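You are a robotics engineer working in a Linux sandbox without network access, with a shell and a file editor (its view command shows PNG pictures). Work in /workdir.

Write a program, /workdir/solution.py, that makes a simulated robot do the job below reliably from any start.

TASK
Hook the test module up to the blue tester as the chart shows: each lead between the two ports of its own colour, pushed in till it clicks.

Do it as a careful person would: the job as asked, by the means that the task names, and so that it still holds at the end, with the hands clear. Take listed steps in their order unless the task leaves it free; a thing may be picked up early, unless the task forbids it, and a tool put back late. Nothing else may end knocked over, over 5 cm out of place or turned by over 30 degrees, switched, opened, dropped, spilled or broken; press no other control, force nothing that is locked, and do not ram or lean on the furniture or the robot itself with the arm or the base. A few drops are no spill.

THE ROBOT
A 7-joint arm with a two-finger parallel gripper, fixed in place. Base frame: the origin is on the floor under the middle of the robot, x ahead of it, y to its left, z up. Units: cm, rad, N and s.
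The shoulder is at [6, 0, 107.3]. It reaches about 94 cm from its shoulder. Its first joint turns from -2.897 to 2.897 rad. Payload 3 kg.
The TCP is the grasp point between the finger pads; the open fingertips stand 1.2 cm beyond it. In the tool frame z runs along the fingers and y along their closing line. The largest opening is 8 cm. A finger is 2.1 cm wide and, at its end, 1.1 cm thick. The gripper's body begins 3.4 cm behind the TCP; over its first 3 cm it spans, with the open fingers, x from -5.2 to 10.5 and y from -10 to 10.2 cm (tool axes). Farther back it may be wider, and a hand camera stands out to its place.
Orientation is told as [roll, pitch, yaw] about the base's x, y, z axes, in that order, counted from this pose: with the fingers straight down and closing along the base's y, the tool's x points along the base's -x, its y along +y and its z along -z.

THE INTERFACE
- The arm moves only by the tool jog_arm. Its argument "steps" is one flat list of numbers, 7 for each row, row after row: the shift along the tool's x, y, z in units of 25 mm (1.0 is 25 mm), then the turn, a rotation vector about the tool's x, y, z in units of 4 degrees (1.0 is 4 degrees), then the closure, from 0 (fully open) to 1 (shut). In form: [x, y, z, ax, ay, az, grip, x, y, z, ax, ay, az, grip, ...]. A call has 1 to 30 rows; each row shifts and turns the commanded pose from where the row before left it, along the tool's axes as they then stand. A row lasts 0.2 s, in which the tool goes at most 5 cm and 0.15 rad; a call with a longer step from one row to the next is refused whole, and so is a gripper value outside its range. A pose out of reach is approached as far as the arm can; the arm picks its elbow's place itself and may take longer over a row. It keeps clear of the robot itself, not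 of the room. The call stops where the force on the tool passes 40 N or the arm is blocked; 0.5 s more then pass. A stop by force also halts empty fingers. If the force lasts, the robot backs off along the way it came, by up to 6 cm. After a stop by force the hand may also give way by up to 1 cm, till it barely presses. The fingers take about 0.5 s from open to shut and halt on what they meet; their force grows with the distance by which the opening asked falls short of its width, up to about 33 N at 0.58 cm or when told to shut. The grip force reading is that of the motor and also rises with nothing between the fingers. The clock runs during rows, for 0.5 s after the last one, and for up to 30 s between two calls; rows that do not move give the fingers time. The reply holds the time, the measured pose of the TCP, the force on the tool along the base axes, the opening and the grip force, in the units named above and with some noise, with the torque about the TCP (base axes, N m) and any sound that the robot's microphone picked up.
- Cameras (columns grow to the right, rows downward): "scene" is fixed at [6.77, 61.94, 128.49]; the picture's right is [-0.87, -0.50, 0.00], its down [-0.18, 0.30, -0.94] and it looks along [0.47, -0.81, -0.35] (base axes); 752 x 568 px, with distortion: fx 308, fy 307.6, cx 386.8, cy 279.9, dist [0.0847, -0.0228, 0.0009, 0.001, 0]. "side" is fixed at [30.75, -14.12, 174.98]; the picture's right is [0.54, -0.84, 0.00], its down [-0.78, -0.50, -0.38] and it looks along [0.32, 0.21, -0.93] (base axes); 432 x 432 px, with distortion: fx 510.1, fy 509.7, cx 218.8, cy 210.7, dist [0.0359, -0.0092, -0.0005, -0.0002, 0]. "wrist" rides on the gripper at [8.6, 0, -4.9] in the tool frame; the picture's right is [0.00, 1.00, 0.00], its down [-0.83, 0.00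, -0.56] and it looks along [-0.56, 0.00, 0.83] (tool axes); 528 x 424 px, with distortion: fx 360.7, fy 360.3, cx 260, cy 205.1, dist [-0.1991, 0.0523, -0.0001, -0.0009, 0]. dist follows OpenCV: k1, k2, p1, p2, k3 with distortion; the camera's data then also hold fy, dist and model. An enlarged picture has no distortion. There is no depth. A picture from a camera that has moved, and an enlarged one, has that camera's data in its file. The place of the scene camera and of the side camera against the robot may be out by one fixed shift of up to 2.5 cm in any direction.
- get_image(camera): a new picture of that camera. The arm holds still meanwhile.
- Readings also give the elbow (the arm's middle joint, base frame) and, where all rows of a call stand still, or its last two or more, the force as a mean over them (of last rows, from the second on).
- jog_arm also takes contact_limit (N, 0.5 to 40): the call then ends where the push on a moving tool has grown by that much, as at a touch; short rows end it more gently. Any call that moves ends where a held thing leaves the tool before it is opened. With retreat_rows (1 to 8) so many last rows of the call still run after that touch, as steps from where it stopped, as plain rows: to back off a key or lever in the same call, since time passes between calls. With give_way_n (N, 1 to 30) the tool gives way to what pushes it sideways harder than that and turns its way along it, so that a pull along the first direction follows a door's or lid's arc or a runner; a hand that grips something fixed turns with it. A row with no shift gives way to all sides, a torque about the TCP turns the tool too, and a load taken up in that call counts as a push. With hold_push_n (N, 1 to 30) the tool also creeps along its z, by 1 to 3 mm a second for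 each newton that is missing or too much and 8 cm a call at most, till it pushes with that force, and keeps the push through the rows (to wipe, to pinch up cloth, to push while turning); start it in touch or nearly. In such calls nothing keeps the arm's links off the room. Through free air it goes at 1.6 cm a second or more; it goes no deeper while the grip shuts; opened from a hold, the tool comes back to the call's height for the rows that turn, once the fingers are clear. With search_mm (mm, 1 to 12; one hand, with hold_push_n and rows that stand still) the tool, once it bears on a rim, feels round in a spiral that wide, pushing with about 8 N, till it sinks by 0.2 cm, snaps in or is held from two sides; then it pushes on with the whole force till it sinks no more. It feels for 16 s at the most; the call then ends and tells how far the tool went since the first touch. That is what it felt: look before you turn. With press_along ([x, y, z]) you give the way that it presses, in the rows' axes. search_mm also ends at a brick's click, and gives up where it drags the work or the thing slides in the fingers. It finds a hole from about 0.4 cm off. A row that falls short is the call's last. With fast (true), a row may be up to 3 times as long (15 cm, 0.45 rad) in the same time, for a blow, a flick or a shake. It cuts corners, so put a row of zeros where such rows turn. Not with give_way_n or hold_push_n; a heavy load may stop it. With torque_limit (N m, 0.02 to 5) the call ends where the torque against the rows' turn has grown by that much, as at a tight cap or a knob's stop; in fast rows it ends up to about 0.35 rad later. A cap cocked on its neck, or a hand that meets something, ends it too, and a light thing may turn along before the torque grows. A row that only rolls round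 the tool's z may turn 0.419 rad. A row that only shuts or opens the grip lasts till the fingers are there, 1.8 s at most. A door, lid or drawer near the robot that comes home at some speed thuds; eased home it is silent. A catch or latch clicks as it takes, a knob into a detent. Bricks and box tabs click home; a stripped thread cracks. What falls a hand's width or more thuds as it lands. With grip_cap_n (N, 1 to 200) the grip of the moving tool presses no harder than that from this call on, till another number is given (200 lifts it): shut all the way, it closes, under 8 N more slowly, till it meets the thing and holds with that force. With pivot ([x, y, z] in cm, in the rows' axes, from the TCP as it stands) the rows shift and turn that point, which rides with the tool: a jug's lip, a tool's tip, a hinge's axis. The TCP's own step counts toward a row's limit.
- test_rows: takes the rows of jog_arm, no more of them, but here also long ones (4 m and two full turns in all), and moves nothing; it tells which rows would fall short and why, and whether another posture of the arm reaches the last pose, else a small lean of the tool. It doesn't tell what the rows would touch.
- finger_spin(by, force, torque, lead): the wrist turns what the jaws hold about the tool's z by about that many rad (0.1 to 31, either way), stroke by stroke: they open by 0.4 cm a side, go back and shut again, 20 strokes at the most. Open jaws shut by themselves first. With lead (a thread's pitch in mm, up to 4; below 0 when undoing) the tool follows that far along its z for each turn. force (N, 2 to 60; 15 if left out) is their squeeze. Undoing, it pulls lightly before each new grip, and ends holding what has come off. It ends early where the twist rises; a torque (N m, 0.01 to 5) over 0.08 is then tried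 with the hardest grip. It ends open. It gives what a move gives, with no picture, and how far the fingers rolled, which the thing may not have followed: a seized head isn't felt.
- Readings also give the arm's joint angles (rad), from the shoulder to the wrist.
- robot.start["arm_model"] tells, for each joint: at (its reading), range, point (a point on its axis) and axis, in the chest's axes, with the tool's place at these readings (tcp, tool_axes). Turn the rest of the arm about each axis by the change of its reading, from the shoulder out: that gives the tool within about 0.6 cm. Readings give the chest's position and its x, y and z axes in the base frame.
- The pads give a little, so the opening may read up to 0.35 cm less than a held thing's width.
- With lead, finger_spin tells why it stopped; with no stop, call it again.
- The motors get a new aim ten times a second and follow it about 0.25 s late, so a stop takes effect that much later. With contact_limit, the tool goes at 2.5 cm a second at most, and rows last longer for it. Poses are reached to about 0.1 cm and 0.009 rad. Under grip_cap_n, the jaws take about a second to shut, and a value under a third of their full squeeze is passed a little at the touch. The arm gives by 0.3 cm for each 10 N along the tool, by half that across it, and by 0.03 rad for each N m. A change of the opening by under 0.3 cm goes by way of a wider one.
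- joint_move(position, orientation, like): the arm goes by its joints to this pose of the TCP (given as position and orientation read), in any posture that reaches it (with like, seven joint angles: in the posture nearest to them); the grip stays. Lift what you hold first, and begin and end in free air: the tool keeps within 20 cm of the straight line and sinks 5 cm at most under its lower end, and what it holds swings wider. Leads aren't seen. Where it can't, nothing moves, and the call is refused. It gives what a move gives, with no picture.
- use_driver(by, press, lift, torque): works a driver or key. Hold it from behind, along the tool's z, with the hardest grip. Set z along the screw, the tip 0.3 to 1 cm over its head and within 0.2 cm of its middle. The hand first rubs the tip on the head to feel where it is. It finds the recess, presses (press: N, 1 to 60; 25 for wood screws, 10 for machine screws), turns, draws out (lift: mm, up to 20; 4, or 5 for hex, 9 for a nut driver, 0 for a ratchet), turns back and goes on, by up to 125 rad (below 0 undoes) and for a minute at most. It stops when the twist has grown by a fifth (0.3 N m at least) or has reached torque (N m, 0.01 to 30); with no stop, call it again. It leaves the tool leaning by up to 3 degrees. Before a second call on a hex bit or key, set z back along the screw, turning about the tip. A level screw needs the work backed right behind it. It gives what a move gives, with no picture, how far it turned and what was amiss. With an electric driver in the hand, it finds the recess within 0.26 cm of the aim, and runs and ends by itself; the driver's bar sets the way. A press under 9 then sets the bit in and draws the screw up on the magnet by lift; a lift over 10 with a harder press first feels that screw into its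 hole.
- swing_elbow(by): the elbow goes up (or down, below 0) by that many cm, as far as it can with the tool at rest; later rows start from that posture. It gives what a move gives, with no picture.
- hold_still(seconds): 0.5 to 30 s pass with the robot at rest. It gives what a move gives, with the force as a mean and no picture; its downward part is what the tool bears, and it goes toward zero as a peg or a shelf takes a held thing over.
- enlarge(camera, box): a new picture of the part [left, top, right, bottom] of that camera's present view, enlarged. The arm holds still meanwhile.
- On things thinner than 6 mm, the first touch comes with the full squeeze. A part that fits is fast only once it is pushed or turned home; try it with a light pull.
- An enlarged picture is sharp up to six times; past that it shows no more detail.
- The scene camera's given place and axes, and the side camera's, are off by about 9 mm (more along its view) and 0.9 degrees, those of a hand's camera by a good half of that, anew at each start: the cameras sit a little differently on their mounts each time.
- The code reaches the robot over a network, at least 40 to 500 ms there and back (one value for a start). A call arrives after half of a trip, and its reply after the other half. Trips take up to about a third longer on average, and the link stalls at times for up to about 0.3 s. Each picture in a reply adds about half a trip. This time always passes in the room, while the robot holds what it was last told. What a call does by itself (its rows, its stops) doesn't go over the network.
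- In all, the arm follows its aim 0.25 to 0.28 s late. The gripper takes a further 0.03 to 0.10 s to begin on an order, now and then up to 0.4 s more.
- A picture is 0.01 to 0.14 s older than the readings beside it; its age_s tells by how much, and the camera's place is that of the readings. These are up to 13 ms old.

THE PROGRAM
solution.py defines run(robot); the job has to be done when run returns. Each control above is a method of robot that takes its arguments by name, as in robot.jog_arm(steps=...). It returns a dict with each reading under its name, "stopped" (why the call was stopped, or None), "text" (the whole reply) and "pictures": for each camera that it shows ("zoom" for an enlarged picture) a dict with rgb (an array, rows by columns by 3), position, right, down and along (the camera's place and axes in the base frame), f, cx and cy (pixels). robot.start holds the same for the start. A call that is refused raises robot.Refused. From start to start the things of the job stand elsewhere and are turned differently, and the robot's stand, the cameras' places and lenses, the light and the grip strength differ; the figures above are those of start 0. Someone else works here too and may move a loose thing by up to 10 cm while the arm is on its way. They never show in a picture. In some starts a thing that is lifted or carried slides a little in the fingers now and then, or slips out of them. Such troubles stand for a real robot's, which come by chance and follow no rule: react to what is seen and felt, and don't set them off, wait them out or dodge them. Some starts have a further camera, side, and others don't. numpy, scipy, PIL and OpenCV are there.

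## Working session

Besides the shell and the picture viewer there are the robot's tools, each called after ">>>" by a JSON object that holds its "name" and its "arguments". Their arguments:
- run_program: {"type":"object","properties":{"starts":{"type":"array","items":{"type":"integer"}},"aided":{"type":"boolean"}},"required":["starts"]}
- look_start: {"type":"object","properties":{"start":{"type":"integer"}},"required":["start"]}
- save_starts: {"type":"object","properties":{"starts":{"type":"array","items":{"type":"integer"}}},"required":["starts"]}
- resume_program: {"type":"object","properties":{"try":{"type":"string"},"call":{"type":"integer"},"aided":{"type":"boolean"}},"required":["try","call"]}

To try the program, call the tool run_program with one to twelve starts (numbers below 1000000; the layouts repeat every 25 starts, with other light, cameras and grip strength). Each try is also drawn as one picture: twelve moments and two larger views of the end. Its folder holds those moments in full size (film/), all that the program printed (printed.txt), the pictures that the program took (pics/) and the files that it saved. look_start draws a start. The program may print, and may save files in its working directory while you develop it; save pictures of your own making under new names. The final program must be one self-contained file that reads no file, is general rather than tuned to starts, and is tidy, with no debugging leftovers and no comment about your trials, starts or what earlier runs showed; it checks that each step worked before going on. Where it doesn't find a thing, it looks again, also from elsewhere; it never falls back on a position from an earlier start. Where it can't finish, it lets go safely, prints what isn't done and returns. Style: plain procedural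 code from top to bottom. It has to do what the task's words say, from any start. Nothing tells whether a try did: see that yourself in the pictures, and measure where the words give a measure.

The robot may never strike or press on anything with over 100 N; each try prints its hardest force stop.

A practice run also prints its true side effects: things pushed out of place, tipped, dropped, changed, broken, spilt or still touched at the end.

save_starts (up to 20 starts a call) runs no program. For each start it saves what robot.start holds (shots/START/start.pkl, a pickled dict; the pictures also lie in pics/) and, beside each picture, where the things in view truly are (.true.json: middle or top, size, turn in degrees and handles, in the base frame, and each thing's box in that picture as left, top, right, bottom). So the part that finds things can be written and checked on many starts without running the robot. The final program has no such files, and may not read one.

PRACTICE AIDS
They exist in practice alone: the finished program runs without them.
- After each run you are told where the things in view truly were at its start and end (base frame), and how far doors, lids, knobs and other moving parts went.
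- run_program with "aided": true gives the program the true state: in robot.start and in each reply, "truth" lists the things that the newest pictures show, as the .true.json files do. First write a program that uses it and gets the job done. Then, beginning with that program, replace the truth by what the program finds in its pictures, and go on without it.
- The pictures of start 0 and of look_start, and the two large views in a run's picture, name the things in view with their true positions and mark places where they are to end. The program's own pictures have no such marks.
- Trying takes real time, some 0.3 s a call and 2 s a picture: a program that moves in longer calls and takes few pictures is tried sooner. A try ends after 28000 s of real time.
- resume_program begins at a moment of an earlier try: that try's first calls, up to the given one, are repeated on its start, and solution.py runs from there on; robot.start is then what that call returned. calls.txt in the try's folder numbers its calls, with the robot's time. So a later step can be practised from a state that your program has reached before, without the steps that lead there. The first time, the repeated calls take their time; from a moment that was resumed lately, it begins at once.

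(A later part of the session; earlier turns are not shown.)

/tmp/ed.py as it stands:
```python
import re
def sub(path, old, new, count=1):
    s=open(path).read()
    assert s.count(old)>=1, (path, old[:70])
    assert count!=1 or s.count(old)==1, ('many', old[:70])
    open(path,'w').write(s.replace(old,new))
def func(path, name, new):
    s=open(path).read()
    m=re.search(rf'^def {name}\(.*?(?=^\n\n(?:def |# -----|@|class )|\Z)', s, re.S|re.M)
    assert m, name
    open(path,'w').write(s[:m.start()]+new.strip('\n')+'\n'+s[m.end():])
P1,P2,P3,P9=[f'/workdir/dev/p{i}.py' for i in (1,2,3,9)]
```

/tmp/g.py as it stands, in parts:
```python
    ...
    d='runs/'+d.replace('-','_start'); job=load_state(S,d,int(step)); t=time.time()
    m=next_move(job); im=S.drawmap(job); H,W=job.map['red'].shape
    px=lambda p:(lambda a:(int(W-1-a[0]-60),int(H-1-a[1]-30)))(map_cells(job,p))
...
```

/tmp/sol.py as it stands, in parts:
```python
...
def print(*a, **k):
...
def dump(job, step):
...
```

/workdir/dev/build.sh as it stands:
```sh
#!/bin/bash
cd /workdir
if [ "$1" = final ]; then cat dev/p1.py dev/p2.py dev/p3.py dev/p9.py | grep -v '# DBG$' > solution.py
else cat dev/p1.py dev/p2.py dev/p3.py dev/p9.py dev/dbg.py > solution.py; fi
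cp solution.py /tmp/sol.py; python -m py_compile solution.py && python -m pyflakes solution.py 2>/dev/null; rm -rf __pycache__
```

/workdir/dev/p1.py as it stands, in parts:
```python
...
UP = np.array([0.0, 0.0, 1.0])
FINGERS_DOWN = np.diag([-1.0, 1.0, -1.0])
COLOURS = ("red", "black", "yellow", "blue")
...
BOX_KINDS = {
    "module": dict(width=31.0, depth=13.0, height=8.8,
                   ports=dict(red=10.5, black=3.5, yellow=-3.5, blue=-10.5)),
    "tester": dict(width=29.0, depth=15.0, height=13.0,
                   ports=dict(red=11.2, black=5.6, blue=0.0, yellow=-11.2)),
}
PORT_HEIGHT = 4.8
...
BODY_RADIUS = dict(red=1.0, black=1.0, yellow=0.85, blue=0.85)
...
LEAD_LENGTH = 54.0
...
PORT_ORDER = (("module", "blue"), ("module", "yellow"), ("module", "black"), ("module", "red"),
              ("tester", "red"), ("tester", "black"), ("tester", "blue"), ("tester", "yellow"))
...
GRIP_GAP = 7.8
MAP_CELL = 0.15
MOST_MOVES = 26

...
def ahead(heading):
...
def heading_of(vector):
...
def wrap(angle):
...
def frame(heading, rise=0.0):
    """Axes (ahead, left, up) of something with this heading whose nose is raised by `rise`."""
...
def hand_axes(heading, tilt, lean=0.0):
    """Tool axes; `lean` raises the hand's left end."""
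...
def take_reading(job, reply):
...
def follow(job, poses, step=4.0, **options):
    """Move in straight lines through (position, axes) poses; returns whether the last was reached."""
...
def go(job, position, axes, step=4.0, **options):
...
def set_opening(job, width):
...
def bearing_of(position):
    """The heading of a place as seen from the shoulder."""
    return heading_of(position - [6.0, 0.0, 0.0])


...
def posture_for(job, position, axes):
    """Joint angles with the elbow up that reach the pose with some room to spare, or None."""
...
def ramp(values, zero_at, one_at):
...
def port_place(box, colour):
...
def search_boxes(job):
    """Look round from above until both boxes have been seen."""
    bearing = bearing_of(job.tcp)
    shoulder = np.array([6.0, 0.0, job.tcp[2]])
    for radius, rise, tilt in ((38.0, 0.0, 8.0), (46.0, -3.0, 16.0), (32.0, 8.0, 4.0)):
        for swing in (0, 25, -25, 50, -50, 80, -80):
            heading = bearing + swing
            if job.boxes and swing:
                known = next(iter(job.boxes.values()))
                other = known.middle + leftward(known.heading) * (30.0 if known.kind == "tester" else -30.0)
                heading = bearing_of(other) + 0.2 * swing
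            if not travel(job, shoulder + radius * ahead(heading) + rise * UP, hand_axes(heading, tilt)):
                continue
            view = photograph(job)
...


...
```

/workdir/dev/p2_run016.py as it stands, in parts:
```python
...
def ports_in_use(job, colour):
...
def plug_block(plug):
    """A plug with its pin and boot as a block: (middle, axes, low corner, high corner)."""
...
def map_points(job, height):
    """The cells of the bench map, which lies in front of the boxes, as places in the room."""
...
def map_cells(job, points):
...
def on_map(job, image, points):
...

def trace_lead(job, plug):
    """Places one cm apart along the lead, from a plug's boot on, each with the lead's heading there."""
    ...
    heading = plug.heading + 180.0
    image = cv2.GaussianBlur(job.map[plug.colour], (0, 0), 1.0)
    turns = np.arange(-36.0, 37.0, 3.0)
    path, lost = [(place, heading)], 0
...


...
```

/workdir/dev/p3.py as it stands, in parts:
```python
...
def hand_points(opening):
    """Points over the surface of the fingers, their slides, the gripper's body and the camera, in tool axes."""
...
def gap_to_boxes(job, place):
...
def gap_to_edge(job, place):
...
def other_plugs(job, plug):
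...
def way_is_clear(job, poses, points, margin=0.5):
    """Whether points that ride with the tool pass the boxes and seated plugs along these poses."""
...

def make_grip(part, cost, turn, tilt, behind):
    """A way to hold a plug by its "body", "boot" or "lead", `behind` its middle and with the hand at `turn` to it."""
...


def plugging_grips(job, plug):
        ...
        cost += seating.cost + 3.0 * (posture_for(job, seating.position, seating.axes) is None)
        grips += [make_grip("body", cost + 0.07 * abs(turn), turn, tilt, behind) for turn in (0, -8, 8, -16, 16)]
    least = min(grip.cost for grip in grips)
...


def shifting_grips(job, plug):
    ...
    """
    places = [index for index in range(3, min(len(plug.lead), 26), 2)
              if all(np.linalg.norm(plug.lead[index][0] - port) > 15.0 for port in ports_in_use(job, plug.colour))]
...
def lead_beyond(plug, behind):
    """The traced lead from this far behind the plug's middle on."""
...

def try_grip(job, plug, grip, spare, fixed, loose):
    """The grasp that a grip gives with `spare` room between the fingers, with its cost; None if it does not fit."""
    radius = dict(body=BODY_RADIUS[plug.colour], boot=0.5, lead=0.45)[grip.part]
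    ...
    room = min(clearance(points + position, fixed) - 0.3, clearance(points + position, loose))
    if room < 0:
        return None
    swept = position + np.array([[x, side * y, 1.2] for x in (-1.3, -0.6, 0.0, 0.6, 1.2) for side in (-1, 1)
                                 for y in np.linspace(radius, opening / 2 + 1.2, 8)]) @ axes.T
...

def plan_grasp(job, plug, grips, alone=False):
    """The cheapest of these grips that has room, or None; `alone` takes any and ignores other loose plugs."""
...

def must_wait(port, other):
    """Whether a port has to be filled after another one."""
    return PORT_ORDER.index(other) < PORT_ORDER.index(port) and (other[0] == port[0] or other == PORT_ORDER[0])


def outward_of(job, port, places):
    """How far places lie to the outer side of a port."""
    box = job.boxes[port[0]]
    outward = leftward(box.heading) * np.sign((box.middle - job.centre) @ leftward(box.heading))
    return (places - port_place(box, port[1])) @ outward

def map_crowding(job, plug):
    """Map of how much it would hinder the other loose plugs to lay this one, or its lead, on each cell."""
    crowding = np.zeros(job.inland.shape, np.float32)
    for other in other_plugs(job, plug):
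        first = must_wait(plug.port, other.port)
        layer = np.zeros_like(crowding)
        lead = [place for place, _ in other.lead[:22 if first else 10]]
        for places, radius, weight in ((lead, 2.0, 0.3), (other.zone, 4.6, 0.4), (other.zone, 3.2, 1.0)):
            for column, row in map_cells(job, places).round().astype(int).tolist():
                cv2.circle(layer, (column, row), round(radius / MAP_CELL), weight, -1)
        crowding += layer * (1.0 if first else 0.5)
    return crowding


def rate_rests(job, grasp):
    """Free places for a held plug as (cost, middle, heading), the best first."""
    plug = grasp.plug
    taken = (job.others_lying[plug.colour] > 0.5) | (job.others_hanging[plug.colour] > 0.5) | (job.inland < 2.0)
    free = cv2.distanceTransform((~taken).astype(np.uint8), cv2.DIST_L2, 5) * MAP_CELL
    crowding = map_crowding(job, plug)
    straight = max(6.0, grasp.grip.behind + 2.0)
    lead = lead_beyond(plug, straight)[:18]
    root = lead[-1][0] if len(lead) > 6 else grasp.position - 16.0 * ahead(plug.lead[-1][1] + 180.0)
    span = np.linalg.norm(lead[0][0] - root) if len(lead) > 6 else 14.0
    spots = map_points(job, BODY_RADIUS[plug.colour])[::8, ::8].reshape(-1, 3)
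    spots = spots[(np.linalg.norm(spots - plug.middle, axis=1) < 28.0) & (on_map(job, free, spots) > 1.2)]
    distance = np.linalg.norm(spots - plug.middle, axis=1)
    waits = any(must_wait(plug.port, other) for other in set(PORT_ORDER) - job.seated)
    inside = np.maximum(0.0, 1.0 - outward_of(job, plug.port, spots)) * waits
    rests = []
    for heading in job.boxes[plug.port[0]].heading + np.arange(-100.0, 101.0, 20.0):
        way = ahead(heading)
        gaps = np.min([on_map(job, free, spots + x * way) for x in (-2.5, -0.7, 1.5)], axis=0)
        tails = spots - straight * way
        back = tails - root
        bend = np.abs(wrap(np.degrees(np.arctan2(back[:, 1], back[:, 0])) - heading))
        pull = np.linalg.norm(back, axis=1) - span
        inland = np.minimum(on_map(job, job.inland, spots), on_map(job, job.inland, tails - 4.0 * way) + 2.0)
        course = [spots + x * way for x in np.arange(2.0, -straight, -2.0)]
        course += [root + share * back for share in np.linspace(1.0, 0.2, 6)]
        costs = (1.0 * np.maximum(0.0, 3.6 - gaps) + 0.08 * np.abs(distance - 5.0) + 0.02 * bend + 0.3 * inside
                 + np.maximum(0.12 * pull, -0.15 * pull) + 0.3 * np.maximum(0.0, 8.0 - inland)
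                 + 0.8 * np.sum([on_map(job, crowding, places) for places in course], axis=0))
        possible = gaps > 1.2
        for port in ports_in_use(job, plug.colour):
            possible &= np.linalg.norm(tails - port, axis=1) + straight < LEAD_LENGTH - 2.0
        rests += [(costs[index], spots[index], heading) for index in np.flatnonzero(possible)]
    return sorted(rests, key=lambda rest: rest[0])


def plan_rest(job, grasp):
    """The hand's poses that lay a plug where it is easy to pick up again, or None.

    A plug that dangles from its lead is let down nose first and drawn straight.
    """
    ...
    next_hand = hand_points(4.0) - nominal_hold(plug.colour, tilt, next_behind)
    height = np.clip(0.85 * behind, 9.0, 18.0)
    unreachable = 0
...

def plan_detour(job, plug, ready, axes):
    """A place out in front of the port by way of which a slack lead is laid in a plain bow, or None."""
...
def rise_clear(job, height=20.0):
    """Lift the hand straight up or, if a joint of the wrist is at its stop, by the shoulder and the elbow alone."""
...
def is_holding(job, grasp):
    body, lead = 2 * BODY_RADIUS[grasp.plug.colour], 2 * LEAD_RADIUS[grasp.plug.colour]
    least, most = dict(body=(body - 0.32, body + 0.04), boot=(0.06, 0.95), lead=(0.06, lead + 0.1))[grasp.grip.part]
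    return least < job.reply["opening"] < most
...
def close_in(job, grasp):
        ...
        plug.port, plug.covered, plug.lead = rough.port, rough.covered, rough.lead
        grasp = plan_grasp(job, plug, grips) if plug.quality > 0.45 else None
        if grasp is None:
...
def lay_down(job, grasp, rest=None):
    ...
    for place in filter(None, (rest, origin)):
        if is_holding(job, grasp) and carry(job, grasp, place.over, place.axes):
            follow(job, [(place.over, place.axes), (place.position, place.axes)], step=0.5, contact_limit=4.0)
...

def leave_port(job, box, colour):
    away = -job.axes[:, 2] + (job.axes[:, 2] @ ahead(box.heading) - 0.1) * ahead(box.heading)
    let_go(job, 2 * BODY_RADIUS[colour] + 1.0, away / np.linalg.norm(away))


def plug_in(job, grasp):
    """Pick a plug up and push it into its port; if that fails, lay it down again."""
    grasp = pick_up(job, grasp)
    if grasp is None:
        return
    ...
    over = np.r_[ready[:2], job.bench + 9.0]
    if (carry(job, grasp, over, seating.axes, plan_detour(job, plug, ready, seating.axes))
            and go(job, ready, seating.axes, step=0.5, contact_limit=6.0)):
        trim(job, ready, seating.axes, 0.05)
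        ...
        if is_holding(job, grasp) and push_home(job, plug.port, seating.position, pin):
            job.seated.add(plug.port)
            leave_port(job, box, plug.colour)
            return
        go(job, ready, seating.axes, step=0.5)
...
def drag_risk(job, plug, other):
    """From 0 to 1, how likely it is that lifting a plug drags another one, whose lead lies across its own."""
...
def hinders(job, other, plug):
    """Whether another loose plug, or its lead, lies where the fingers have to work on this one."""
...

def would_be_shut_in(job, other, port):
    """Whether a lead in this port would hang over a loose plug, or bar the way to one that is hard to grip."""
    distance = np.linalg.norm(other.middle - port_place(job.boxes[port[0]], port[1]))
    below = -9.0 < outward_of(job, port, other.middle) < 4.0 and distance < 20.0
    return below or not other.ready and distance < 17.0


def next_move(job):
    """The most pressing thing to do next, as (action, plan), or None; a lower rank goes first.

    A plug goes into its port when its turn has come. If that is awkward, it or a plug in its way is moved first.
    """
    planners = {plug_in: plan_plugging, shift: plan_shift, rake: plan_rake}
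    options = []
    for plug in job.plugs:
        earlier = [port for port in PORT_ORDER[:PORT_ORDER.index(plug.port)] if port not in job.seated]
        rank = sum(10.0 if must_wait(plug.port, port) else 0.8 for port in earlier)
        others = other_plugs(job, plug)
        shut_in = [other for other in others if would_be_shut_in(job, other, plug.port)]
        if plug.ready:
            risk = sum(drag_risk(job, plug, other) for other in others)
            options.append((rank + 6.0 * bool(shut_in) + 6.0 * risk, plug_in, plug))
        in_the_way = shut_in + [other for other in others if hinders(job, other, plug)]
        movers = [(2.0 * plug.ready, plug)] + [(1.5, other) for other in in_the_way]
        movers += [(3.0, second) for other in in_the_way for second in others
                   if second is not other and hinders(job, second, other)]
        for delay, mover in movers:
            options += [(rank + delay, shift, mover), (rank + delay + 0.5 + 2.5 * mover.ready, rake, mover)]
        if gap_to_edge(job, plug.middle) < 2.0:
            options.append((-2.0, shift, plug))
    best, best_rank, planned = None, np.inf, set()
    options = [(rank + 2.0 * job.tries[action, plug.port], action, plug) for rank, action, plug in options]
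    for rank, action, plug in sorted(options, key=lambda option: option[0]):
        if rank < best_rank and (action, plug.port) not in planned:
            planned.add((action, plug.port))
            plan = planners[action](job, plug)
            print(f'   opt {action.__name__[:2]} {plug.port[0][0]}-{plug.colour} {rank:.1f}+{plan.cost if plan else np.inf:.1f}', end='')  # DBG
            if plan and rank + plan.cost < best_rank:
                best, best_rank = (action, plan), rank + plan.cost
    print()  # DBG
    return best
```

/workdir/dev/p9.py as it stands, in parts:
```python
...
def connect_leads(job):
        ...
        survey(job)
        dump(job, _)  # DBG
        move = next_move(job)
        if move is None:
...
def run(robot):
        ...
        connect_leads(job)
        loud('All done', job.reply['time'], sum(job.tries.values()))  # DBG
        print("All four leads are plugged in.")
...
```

```bash
cd /workdir; cat > /tmp/e2.py <<'E'
import sys; sys.path.insert(0,'/tmp')
from ed import *
# ---- grips
func(P3,'make_grip','''
def make_grip(part, cost, turn, tilt, behind, square=False):
    """A way to hold a plug by its "body", "boot" or "lead", `behind` its middle and with the hand at `turn` to it.

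    A `square` grip has to sit on two flats of the body.
    """
    return SimpleNamespace(part=part, cost=cost, turn=turn, tilt=tilt, behind=behind, square=square)
''')
sub(P3,'make_grip("body", cost + 0.07 * abs(turn), turn, tilt, behind) for turn','make_grip("body", cost + 0.07 * abs(turn), turn, tilt, behind, True) for turn')
sub(P3,'range(3, min(len(plug.lead), 26), 2)','range(3, min(len(plug.lead), 32), 2)')
sub(P3,'''dict(body=(body - 0.32, body + 0.04), boot''','''dict(body=(body - 0.32, body + (0.04 if grasp.grip.square else 0.16)),
                       boot''')
# margins: a plan made from afar keeps more room than one made close by
sub(P3,'def try_grip(job, plug, grip, spare, fixed, loose):','def try_grip(job, plug, grip, spare, fixed, loose, margin):')
sub(P3,'''    if room < 0:
        return None
    swept''','''    if room < margin:
        return None
    swept''')
sub(P3,'def plan_grasp(job, plug, grips, alone=False):','def plan_grasp(job, plug, grips, alone=False, margin=0.1):')
sub(P3,'try_grip(job, plug, grip, spare, fixed, loose)\n','try_grip(job, plug, grip, spare, fixed, loose, margin)\n')
sub(P3,'plan_grasp(job, plug, grips) if plug.quality','plan_grasp(job, plug, grips, margin=-0.12) if plug.quality')

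# ---- rests
func(P3,'must_wait','''
def must_wait(port, other):
    """Whether a port has to be filled after another one."""
    return PORT_ORDER.index(other) < PORT_ORDER.index(port) and (other[0] == port[0] or other == PORT_ORDER[0])


def is_waiting(job, plug):
    return any(must_wait(plug.port, port) for port in PORT_ORDER if port not in job.seated)
''')
func(P3,'map_crowding','''
def map_crowding(job, plug):
    """Map of how much it would hinder the other loose plugs to lay this one, or its lead, on each cell."""
    crowding = np.zeros(job.inland.shape, np.float32)
    for other in other_plugs(job, plug):
        first = must_wait(plug.port, other.port)
        layer = np.zeros_like(crowding)
        lead = [place for place, _ in other.lead]
        for places, radius, weight in ((lead[:22 * first], 2.0, 0.35), (other.zone, 4.6, 0.4),
                                       (lead[:13], 2.0, 0.7 if first else 0.3), (other.zone, 3.2, 1.0)):
            for column, row in map_cells(job, np.reshape(places, (-1, 3))).round().astype(int).tolist():
                cv2.circle(layer, (column, row), round(radius / MAP_CELL), weight, -1)
        crowding += layer * (1.0 if first else 0.5 if is_waiting(job, plug) else 0.3)
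    return crowding
''')
func(P3,'rate_rests','''
def rate_rests(job, grasp):
    """Free places for a held plug as (cost, middle, heading), the best first.

    A lead whose other end is loose should not be pulled, but one that waits with its other end in
    a port is best drawn out, as slack would bow against the boxes or coil round other leads.
    """
    plug = grasp.plug
    taken = (job.others_lying[plug.colour] > 0.5) | (job.others_hanging[plug.colour] > 0.5) | (job.inland < 2.0)
    free = cv2.distanceTransform((~taken).astype(np.uint8), cv2.DIST_L2, 5) * MAP_CELL
    crowding = map_crowding(job, plug)
    anchors, waiting = ports_in_use(job, plug.colour), is_waiting(job, plug)
    straight = max(6.0, grasp.grip.behind + 2.0)
    lead = lead_beyond(plug, straight)[:18]
    root = lead[-1][0] if len(lead) > 6 else grasp.position - 16.0 * ahead(plug.lead[-1][1] + 180.0)
    span = np.linalg.norm(lead[0][0] - root) if len(lead) > 6 else 14.0
    if anchors and waiting:
        root = anchors[0] - 11.0 * ahead(job.heading) - PORT_HEIGHT * UP
    spots = map_points(job, BODY_RADIUS[plug.colour])[::8, ::8].reshape(-1, 3)
    spots = spots[(np.linalg.norm(spots - plug.middle, axis=1) < 32.0) & (on_map(job, free, spots) > 1.2)]
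    radius = np.linalg.norm((spots - SHOULDER)[:, :2], axis=1)
    place_costs = (0.06 * np.abs(np.linalg.norm(spots - plug.middle, axis=1) - 5.0)
                   + 0.4 * np.maximum(0.0, np.abs(radius - 57.0) - 16.0)
                   + 0.3 * np.maximum(0.0, 1.0 - outward_of(job, plug.port, spots)) * waiting)
    rests = []
    for heading in job.boxes[plug.port[0]].heading + np.arange(-100.0, 101.0, 20.0):
        way = ahead(heading)
        gaps = np.min([on_map(job, free, spots + x * way) for x in (-2.5, -0.7, 1.5)], axis=0)
        tails = spots - straight * way
        back = tails - root
        bend = np.abs(wrap(np.degrees(np.arctan2(back[:, 1], back[:, 0])) - heading))
        pull = np.linalg.norm(back, axis=1) - span
        slack = LEAD_LENGTH - straight - np.linalg.norm(tails - anchors[0], axis=1) if anchors else np.inf
        pulling = np.maximum(0.05 * pull, -0.15 * pull) if anchors else np.maximum(0.3 * pull, -0.08 * pull)
        inland = np.minimum(on_map(job, job.inland, spots), on_map(job, job.inland, tails - 4.0 * way) + 2.0)
        course = [spots + x * way for x in np.arange(2.0, -straight, -2.0)]
        course += [tails - x * back / np.linalg.norm(back, axis=1)[:, None] for x in np.arange(0.0, 15.0, 2.5)]
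        costs = (place_costs + np.maximum(0.0, 3.6 - gaps) + 0.02 * bend + 0.3 * np.maximum(0.0, 9.0 - inland)
                 + (0.15 * np.abs(slack - 9.0) if anchors and waiting else pulling)
                 + 0.8 * np.sum([on_map(job, crowding, places) for places in course], axis=0))
        rests += [(costs[index], spots[index], heading) for index in np.flatnonzero((gaps > 1.2) & (slack > 4.0))]
    return sorted(rests, key=lambda rest: rest[0])
''')
sub(P3,'height = np.clip(0.85 * behind, 9.0, 18.0)','height = np.clip(0.85 * behind, 9.0, 18.0) if grasp.grip.part == "lead" else 6.0')
sub(P1,'FINGERS_DOWN = np.diag','SHOULDER = np.array([6.0, 0.0, 107.3])\nFINGERS_DOWN = np.diag')
sub(P1,'heading_of(position - [6.0, 0.0, 0.0])','heading_of(position - SHOULDER)')
sub(P1,'shoulder = np.array([6.0, 0.0, job.tcp[2]])','shoulder = np.r_[SHOULDER[:2], job.tcp[2]]')

# ---- carrying
func(P3,'plan_detour','''
def plan_detour(job, plug, over):
    """A place in front of the port where the hand is turned.

    It lies farther out if the lead runs close past the port, so that its slack is laid in a plain bow.
    """
    box = job.boxes[plug.port[0]]
    ends = ports_in_use(job, plug.colour) + [other.middle for other in other_plugs(job, plug) if other.colour == plug.colour]
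    passes = min(np.linalg.norm(place - port_place(box, plug.colour)) for place, _ in plug.lead)
    if ends and outward_of(job, plug.port, plug.middle) > 9.0 and passes < 16.0:
        for depth in np.arange(18.0, 5.0, -2.0):
            place = over - depth * ahead(box.heading) + 2.0 * UP
            if np.linalg.norm(place - ends[0]) < LEAD_LENGTH - 8.0 and gap_to_edge(job, place) > 6.0:
                joints = posture_for(job, place, hand_axes(box.heading, UPRIGHT))
                if joints is not None and joints[1] > 0.12:
                    return place
    return over - 5.0 * ahead(box.heading)
''')
sub(P1,'MAP_CELL = 0.15','# The hand is turned at this small tilt, where the wrist is well bent and its joints cannot flip over.\nUPRIGHT = 8.0\nMAP_CELL = 0.15')
func(P3,'carry','''
def carry(job, grasp, stations):
    """Take a held plug through poses in the air, or as much higher as the boxes demand; returns whether it got there."""
    points = hand_points(2.0)
    if grasp.grip.part == "body":
        corners = np.array(list(itertools.product(*zip(*plug_block(grasp.plug)[2:]))))
        points = np.vstack([points, grasp.held + corners @ grasp.plug_axes.T])
    backward = -job.aim[1] @ grasp.plug_axes[:, 0]
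    if grasp.plug.covered:
        grasp.plug.covered = False
        drawn_back = job.aim[0] + 5.0 * backward + 0.4 * UP
        if way_is_clear(job, [job.aim, (drawn_back, job.aim[1])], points, 0.2):
            go(job, drawn_back, job.aim[1], step=1.0, contact_limit=4.0)
    height = min(stations[-1][0][2], job.bench + 9.0)
    for higher, slack in itertools.product((0.0, 2.0, 5.0, 8.0, 11.0), (1.5, 0.0)):
        lifted = (np.r_[(job.aim[0] + slack * backward)[:2], height], job.aim[1])
        poses = [(position + higher * UP, axes) for position, axes in [lifted] + stations]
        if way_is_clear(job, poses, points) and way_is_clear(job, [job.aim, poses[0]], points, 0.1):
            break
    arrived = follow(job, poses, step=2.0, contact_limit=4.0)
    if not arrived and not job.reply["stopped"] and job.tcp[2] > poses[0][0][2] - 1.0:
        print('  carry again', job.tcp.round(), str(job.reply["stopped"])[:60])  # DBG
        take_reading(job, job.robot.swing_elbow(by=25.0))
        arrived = follow(job, poses[-1:], step=2.0, contact_limit=4.0)
    print(f'  carry h{higher} {arrived} {str(job.reply["stopped"])[:60]} {job.reply["opening"]} F{job.reply["wrist_force"]} q{job.joints.round(1)}')  # DBG
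    return arrived and is_holding(job, grasp)
''')
sub(P3,'carry(job, grasp, place.over, place.axes)','carry(job, grasp, [(place.over, place.axes)])')
sub(P3,'''    if (carry(job, grasp, over, seating.axes, plan_detour(job, plug, ready, seating.axes))
            and go(job, ready, seating.axes, step=0.5, contact_limit=6.0)):''','''    stations = [(plan_detour(job, plug, over), hand_axes(box.heading, UPRIGHT)), (over, seating.axes)]
    if carry(job, grasp, stations) and go(job, ready, seating.axes, step=0.5, contact_limit=6.0):''')
func(P3,'leave_port','''
def leave_port(job, box, colour):
    way = ahead(box.heading)
    away = -job.axes[:, 2] + (job.axes[:, 2] @ way - 0.1) * way
    set_opening(job, 2 * BODY_RADIUS[colour] + 1.0)
    off = job.aim[0] + 3.5 * away / np.linalg.norm(away)
    follow(job, [(off, job.aim[1]), (off + 7.0 * UP - 5.0 * way, hand_axes(box.heading, UPRIGHT))], step=1.5, contact_limit=10.0)
    rise_clear(job)
''')
func(P3,'let_go','''
def let_go(job, opening):
    set_opening(job, opening)
    go(job, job.aim[0] + 2.5 * UP, job.aim[1], step=1.5)
    rise_clear(job)
''')
sub(P3,'''            job.seated.add(plug.port)
''','''            job.seated.add(plug.port)
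            job.tries = collections.Counter({move: count / 2 for move, count in job.tries.items()})
''')

# ---- choosing
func(P3,'would_be_shut_in','''
def would_be_shut_in(job, other, port):
    """Whether a lead in this port would hang over a loose plug, or bar the way to one that is hard to grip."""
    place = port_place(job.boxes[port[0]], port[1])
    below = -9.0 < outward_of(job, port, other.middle) < 4.0 and np.linalg.norm(other.middle - place) < 20.0
    hard = [other.middle] + [point for point, _ in other.lead[:14 * (gap_to_boxes(job, other.middle) < GRIP_GAP)]]
    return below or not other.ready and np.linalg.norm(hard - place, axis=1).min() < 17.0


def lifting_cost(job, plug):
    """What it costs that lifting a plug may drag others along, at worst off the bench."""
    return sum(drag_risk(job, plug, other) * (7.0 + 8.0 * ramp(gap_to_edge(job, other.middle), 18.0, 8.0))
               for other in other_plugs(job, plug))


def list_moves(job, plug):
    """The moves that help a plug on its way, as (rank, action, plug moved); a lower rank goes first.

    A plug goes into its port when its turn has come. If that is awkward, it or a plug in its way is moved first.
    One that has to wait with its other end in a port is laid out well at once, while there is room to do so.
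    """
    earlier = [port for port in PORT_ORDER[:PORT_ORDER.index(plug.port)] if port not in job.seated]
    rank = sum(10.0 if must_wait(plug.port, port) else 0.8 for port in earlier)
    others = other_plugs(job, plug)
    shut_in = [other for other in others if would_be_shut_in(job, other, plug.port)]
    hindering = [other for other in others if hinders(job, other, plug)]
    moves, movers = [], [(rank + 1.5, other) for other in shut_in]
    if plug.ready:
        rank += 6.0 * bool(shut_in)
        moves.append((rank, plug_in, plug))
    for anchor in ports_in_use(job, plug.colour) * is_waiting(job, plug):
        if not plug.ready:
            rank = -3.0
        elif np.linalg.norm(plug.middle - anchor) < 29.0:
            moves.append((-1.5, shift, plug))
    movers += [(rank + 2.0 * plug.ready, plug)] + [(rank + 1.5, other) for other in hindering]
    movers += [(level + 1.5, second) for level, mover in movers if mover is not plug
               for second in other_plugs(job, mover) if second is not plug and hinders(job, second, mover)]
    for level, mover in movers:
        moves += [(level, shift, mover), (level + 0.5 + 2.0 * mover.ready, rake, mover)]
    if gap_to_edge(job, plug.middle) < 3.0:
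        moves.append((-4.0, shift, plug))
    return moves
''')
func(P3,'next_move','''
def next_move(job):
    """The most pressing move that can be made, as (action, plan), or None."""
    planners = {plug_in: plan_plugging, shift: plan_shift, rake: plan_rake}
    lifting = {plug.port: lifting_cost(job, plug) for plug in job.plugs}
    moves = [(rank + 2.0 * job.tries[action, mover.port] + lifting[mover.port] * (action is not rake), action, mover)
             for plug in job.plugs for rank, action, mover in list_moves(job, plug)]
    best, best_rank, planned = None, np.inf, set()
    for rank, action, plug in sorted(moves, key=lambda move: move[0]):
        if rank < best_rank and (action, plug.port) not in planned:
            planned.add((action, plug.port))
            plan = planners[action](job, plug)
            print(f'   {action.__name__[:2]} {plug.port[0][0]}-{plug.colour} {rank:.1f}+{plan.cost if plan else np.inf:.1f}', end='')  # DBG
            if plan and rank + plan.cost < best_rank:
                best, best_rank = (action, plan), rank + plan.cost
    print()  # DBG
    return best
''')
sub(P1,'MOST_MOVES = 26','MOST_MOVES = 36')
sub(P2,'''    image = cv2.GaussianBlur(job.map[plug.colour], (0, 0), 1.0)
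''','''    image = np.maximum(cv2.GaussianBlur(job.map[plug.colour], (0, 0), 1.0), 0.3 * map_box_feet(job))
''')
sub(P2,'''def trace_lead(job, plug):''','''def map_box_feet(job):
    """Map of the strip along the front of each box, where a lead is lost in its shadow."""
    feet = np.zeros(job.inland.shape, np.uint8)
    for box in job.boxes.values():
        half = BOX_KINDS[box.kind]["width"] / 2
        ends = map_cells(job, box.middle + np.array([[-0.4, -half, 0.0], [-0.4, half, 0.0]]) @ frame(box.heading).T)
        cv2.line(feet, *ends.round().astype(int).tolist(), 1, 4)
    return feet


def trace_lead(job, plug):''')
sub(P9,"sum(job.tries.values()))  # DBG","job.moves)  # DBG")
sub(P9,"        dump(job, _)  # DBG\n","        dump(job, _); job.moves = _ + 1  # DBG\n")
E
python /tmp/e2.py && dev/build.sh; cat /tmp/g.py
```

```text
import sys,time; sys.path.insert(0,'dev'); sys.path.insert(0,'/tmp')
from util import *; import sol as S; from sol import *
ims=[]
L=[a.split(':') for a in sys.argv[1:]]
for d,step in L:
    d='runs/'+d.replace('-','_start'); job=load_state(S,d,int(step)); t=time.time()
    m=next_move(job); im=S.drawmap(job); H,W=job.map['red'].shape
    px=lambda p:(lambda a:(int(W-1-a[0]-60),int(H-1-a[1]-30)))(map_cells(job,p))
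    if m:
        a,g=m; print(d[5:],step,a.__name__,g.plug.port,f'{time.time()-t:.1f}s',end=' ')
        ps=[(g.position,g.axes)] if hasattr(g,'position') else []
        if hasattr(g,'grip'): print(g.grip.part,round(g.grip.behind),g.grip.turn,g.grip.tilt,g.opening,end='')
        print()
        if a is shift:
            r=plan_rest(job,g); ps.append((r.position,r.axes)); cv2.arrowedLine(im,px(r.middle-2.8*ahead(r.heading)),px(r.middle+2.8*ahead(r.heading)),(255,0,255),3,tipLength=.3)
        ps+=getattr(g,'poses',[])[::2]
        for k,(p,ax) in enumerate(ps):
            cv2.line(im,px(p-10*ax[:,1]),px(p+10*ax[:,1]),(255,255,0) if k==0 else (200,200,200),1); cv2.line(im,px(p),px(p+8*ax[:,0]),(255,255,0) if k==0 else (200,200,200),1)
        cv2.putText(im,a.__name__,(5,60),0,.8,(255,255,255),2)
    im=cv2.resize(im[:320,30:730],None,fx=.8,fy=.8,interpolation=cv2.INTER_AREA); cv2.putText(im,d[5:]+' '+step+' '+(a.__name__ if m else ''),(5,20),0,.6,(255,255,255),1); ims.append(im)
while len(ims)%3: ims.append(ims[0]*0)
cv2.imwrite('/tmp/m.png',np.vstack([np.hstack(ims[j:j+3]) for j in range(0,len(ims),3)]))
```

```bash
cd /workdir; ls; ls dev; wc -l dev/p*.py solution.py; cat dev/build.sh; cat /tmp/g.py; cat /tmp/ed.py
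```

```text
dev
pics
runs
shots
solution.py
start0
__pycache__
base.py
build.sh
dbg.py
maps.py
mont.py
p1.py
p1_run012.py
p1_run016.py
p2.py
p2_run012.py
p2_run016.py
p3.py
p3_old.py
p3_run012.py
p3_run016.py
p9.py
solution_run010.py
strip.py
trace.py
util.py
   438 dev/p1.py
   424 dev/p1_run012.py
   435 dev/p1_run016.py
   333 dev/p2.py
   319 dev/p2_run012.py
   323 dev/p2_run016.py
   834 dev/p3.py
   549 dev/p3_old.py
   650 dev/p3_run012.py
   772 dev/p3_run016.py
    58 dev/p9.py
  1691 solution.py
  6826 total
#!/bin/bash
cd /workdir
if [ "$1" = final ]; then cat dev/p1.py dev/p2.py dev/p3.py dev/p9.py | grep -v '# DBG$' > solution.py
else cat dev/p1.py dev/p2.py dev/p3.py dev/p9.py dev/dbg.py > solution.py; fi
cp solution.py /tmp/sol.py; python -m py_compile solution.py && python -m pyflakes solution.py 2>/dev/null; rm -rf __pycache__
import sys,time; sys.path.insert(0,'dev'); sys.path.insert(0,'/tmp')
from util import *; import sol as S; from sol import *
ims=[]
L=[a.split(':') for a in sys.argv[1:]]
for d,step in L:
    d='runs/'+d.replace('-','_start'); job=load_state(S,d,int(step)); t=time.time()
    m=next_move(job); im=S.drawmap(job); H,W=job.map['red'].shape
    px=lambda p:(lambda a:(int(W-1-a[0]-60),int(H-1-a[1]-30)))(map_cells(job,p))
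    if m:
        a,g=m; print(d[5:],step,a.__name__,g.plug.port,f'{time.time()-t:.1f}s',end=' ')
        ps=[(g.position,g.axes)] if hasattr(g,'position') else []
        if hasattr(g,'grip'): print(g.grip.part,round(g.grip.behind),g.grip.turn,g.grip.tilt,g.opening,end='')
        print()
        if a is shift:
            r=plan_rest(job,g); ps.append((r.position,r.axes)); cv2.arrowedLine(im,px(r.middle-2.8*ahead(r.heading)),px(r.middle+2.8*ahead(r.heading)),(255,0,255),3,tipLength=.3)
        ps+=getattr(g,'poses',[])[::2]
        for k,(p,ax) in enumerate(ps):
            cv2.line(im,px(p-10*ax[:,1]),px(p+10*ax[:,1]),(255,255,0) if k==0 else (200,200,200),1); cv2.line(im,px(p),px(p+8*ax[:,0]),(255,255,0) if k==0 else (200,200,200),1)
        cv2.putText(im,a.__name__,(5,60),0,.8,(255,255,255),2)
    im=cv2.resize(im[:320,30:730],None,fx=.8,fy=.8,interpolation=cv2.INTER_AREA); cv2.putText(im,d[5:]+' '+step+' '+(a.__name__ if m else ''),(5,20),0,.6,(255,255,255),1); ims.append(im)
while len(ims)%3: ims.append(ims[0]*0)
cv2.imwrite('/tmp/m.png',np.vstack([np.hstack(ims[j:j+3]) for j in range(0,len(ims),3)]))
import re
def sub(path, old, new, count=1):
    s=open(path).read()
    assert s.count(old)>=1, (path, old[:70])
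    assert count!=1 or s.count(old)==1, ('many', old[:70])
    open(path,'w').write(s.replace(old,new))
def func(path, name, new):
    s=open(path).read()
    m=re.search(rf'^def {name}\(.*?(?=^\n\n(?:def |# -----|@|class )|\Z)', s, re.S|re.M)
    assert m, name
    open(path,'w').write(s[:m.start()]+new.strip('\n')+'\n'+s[m.end():])
P1,P2,P3,P9=[f'/workdir/dev/p{i}.py' for i in (1,2,3,9)]
```

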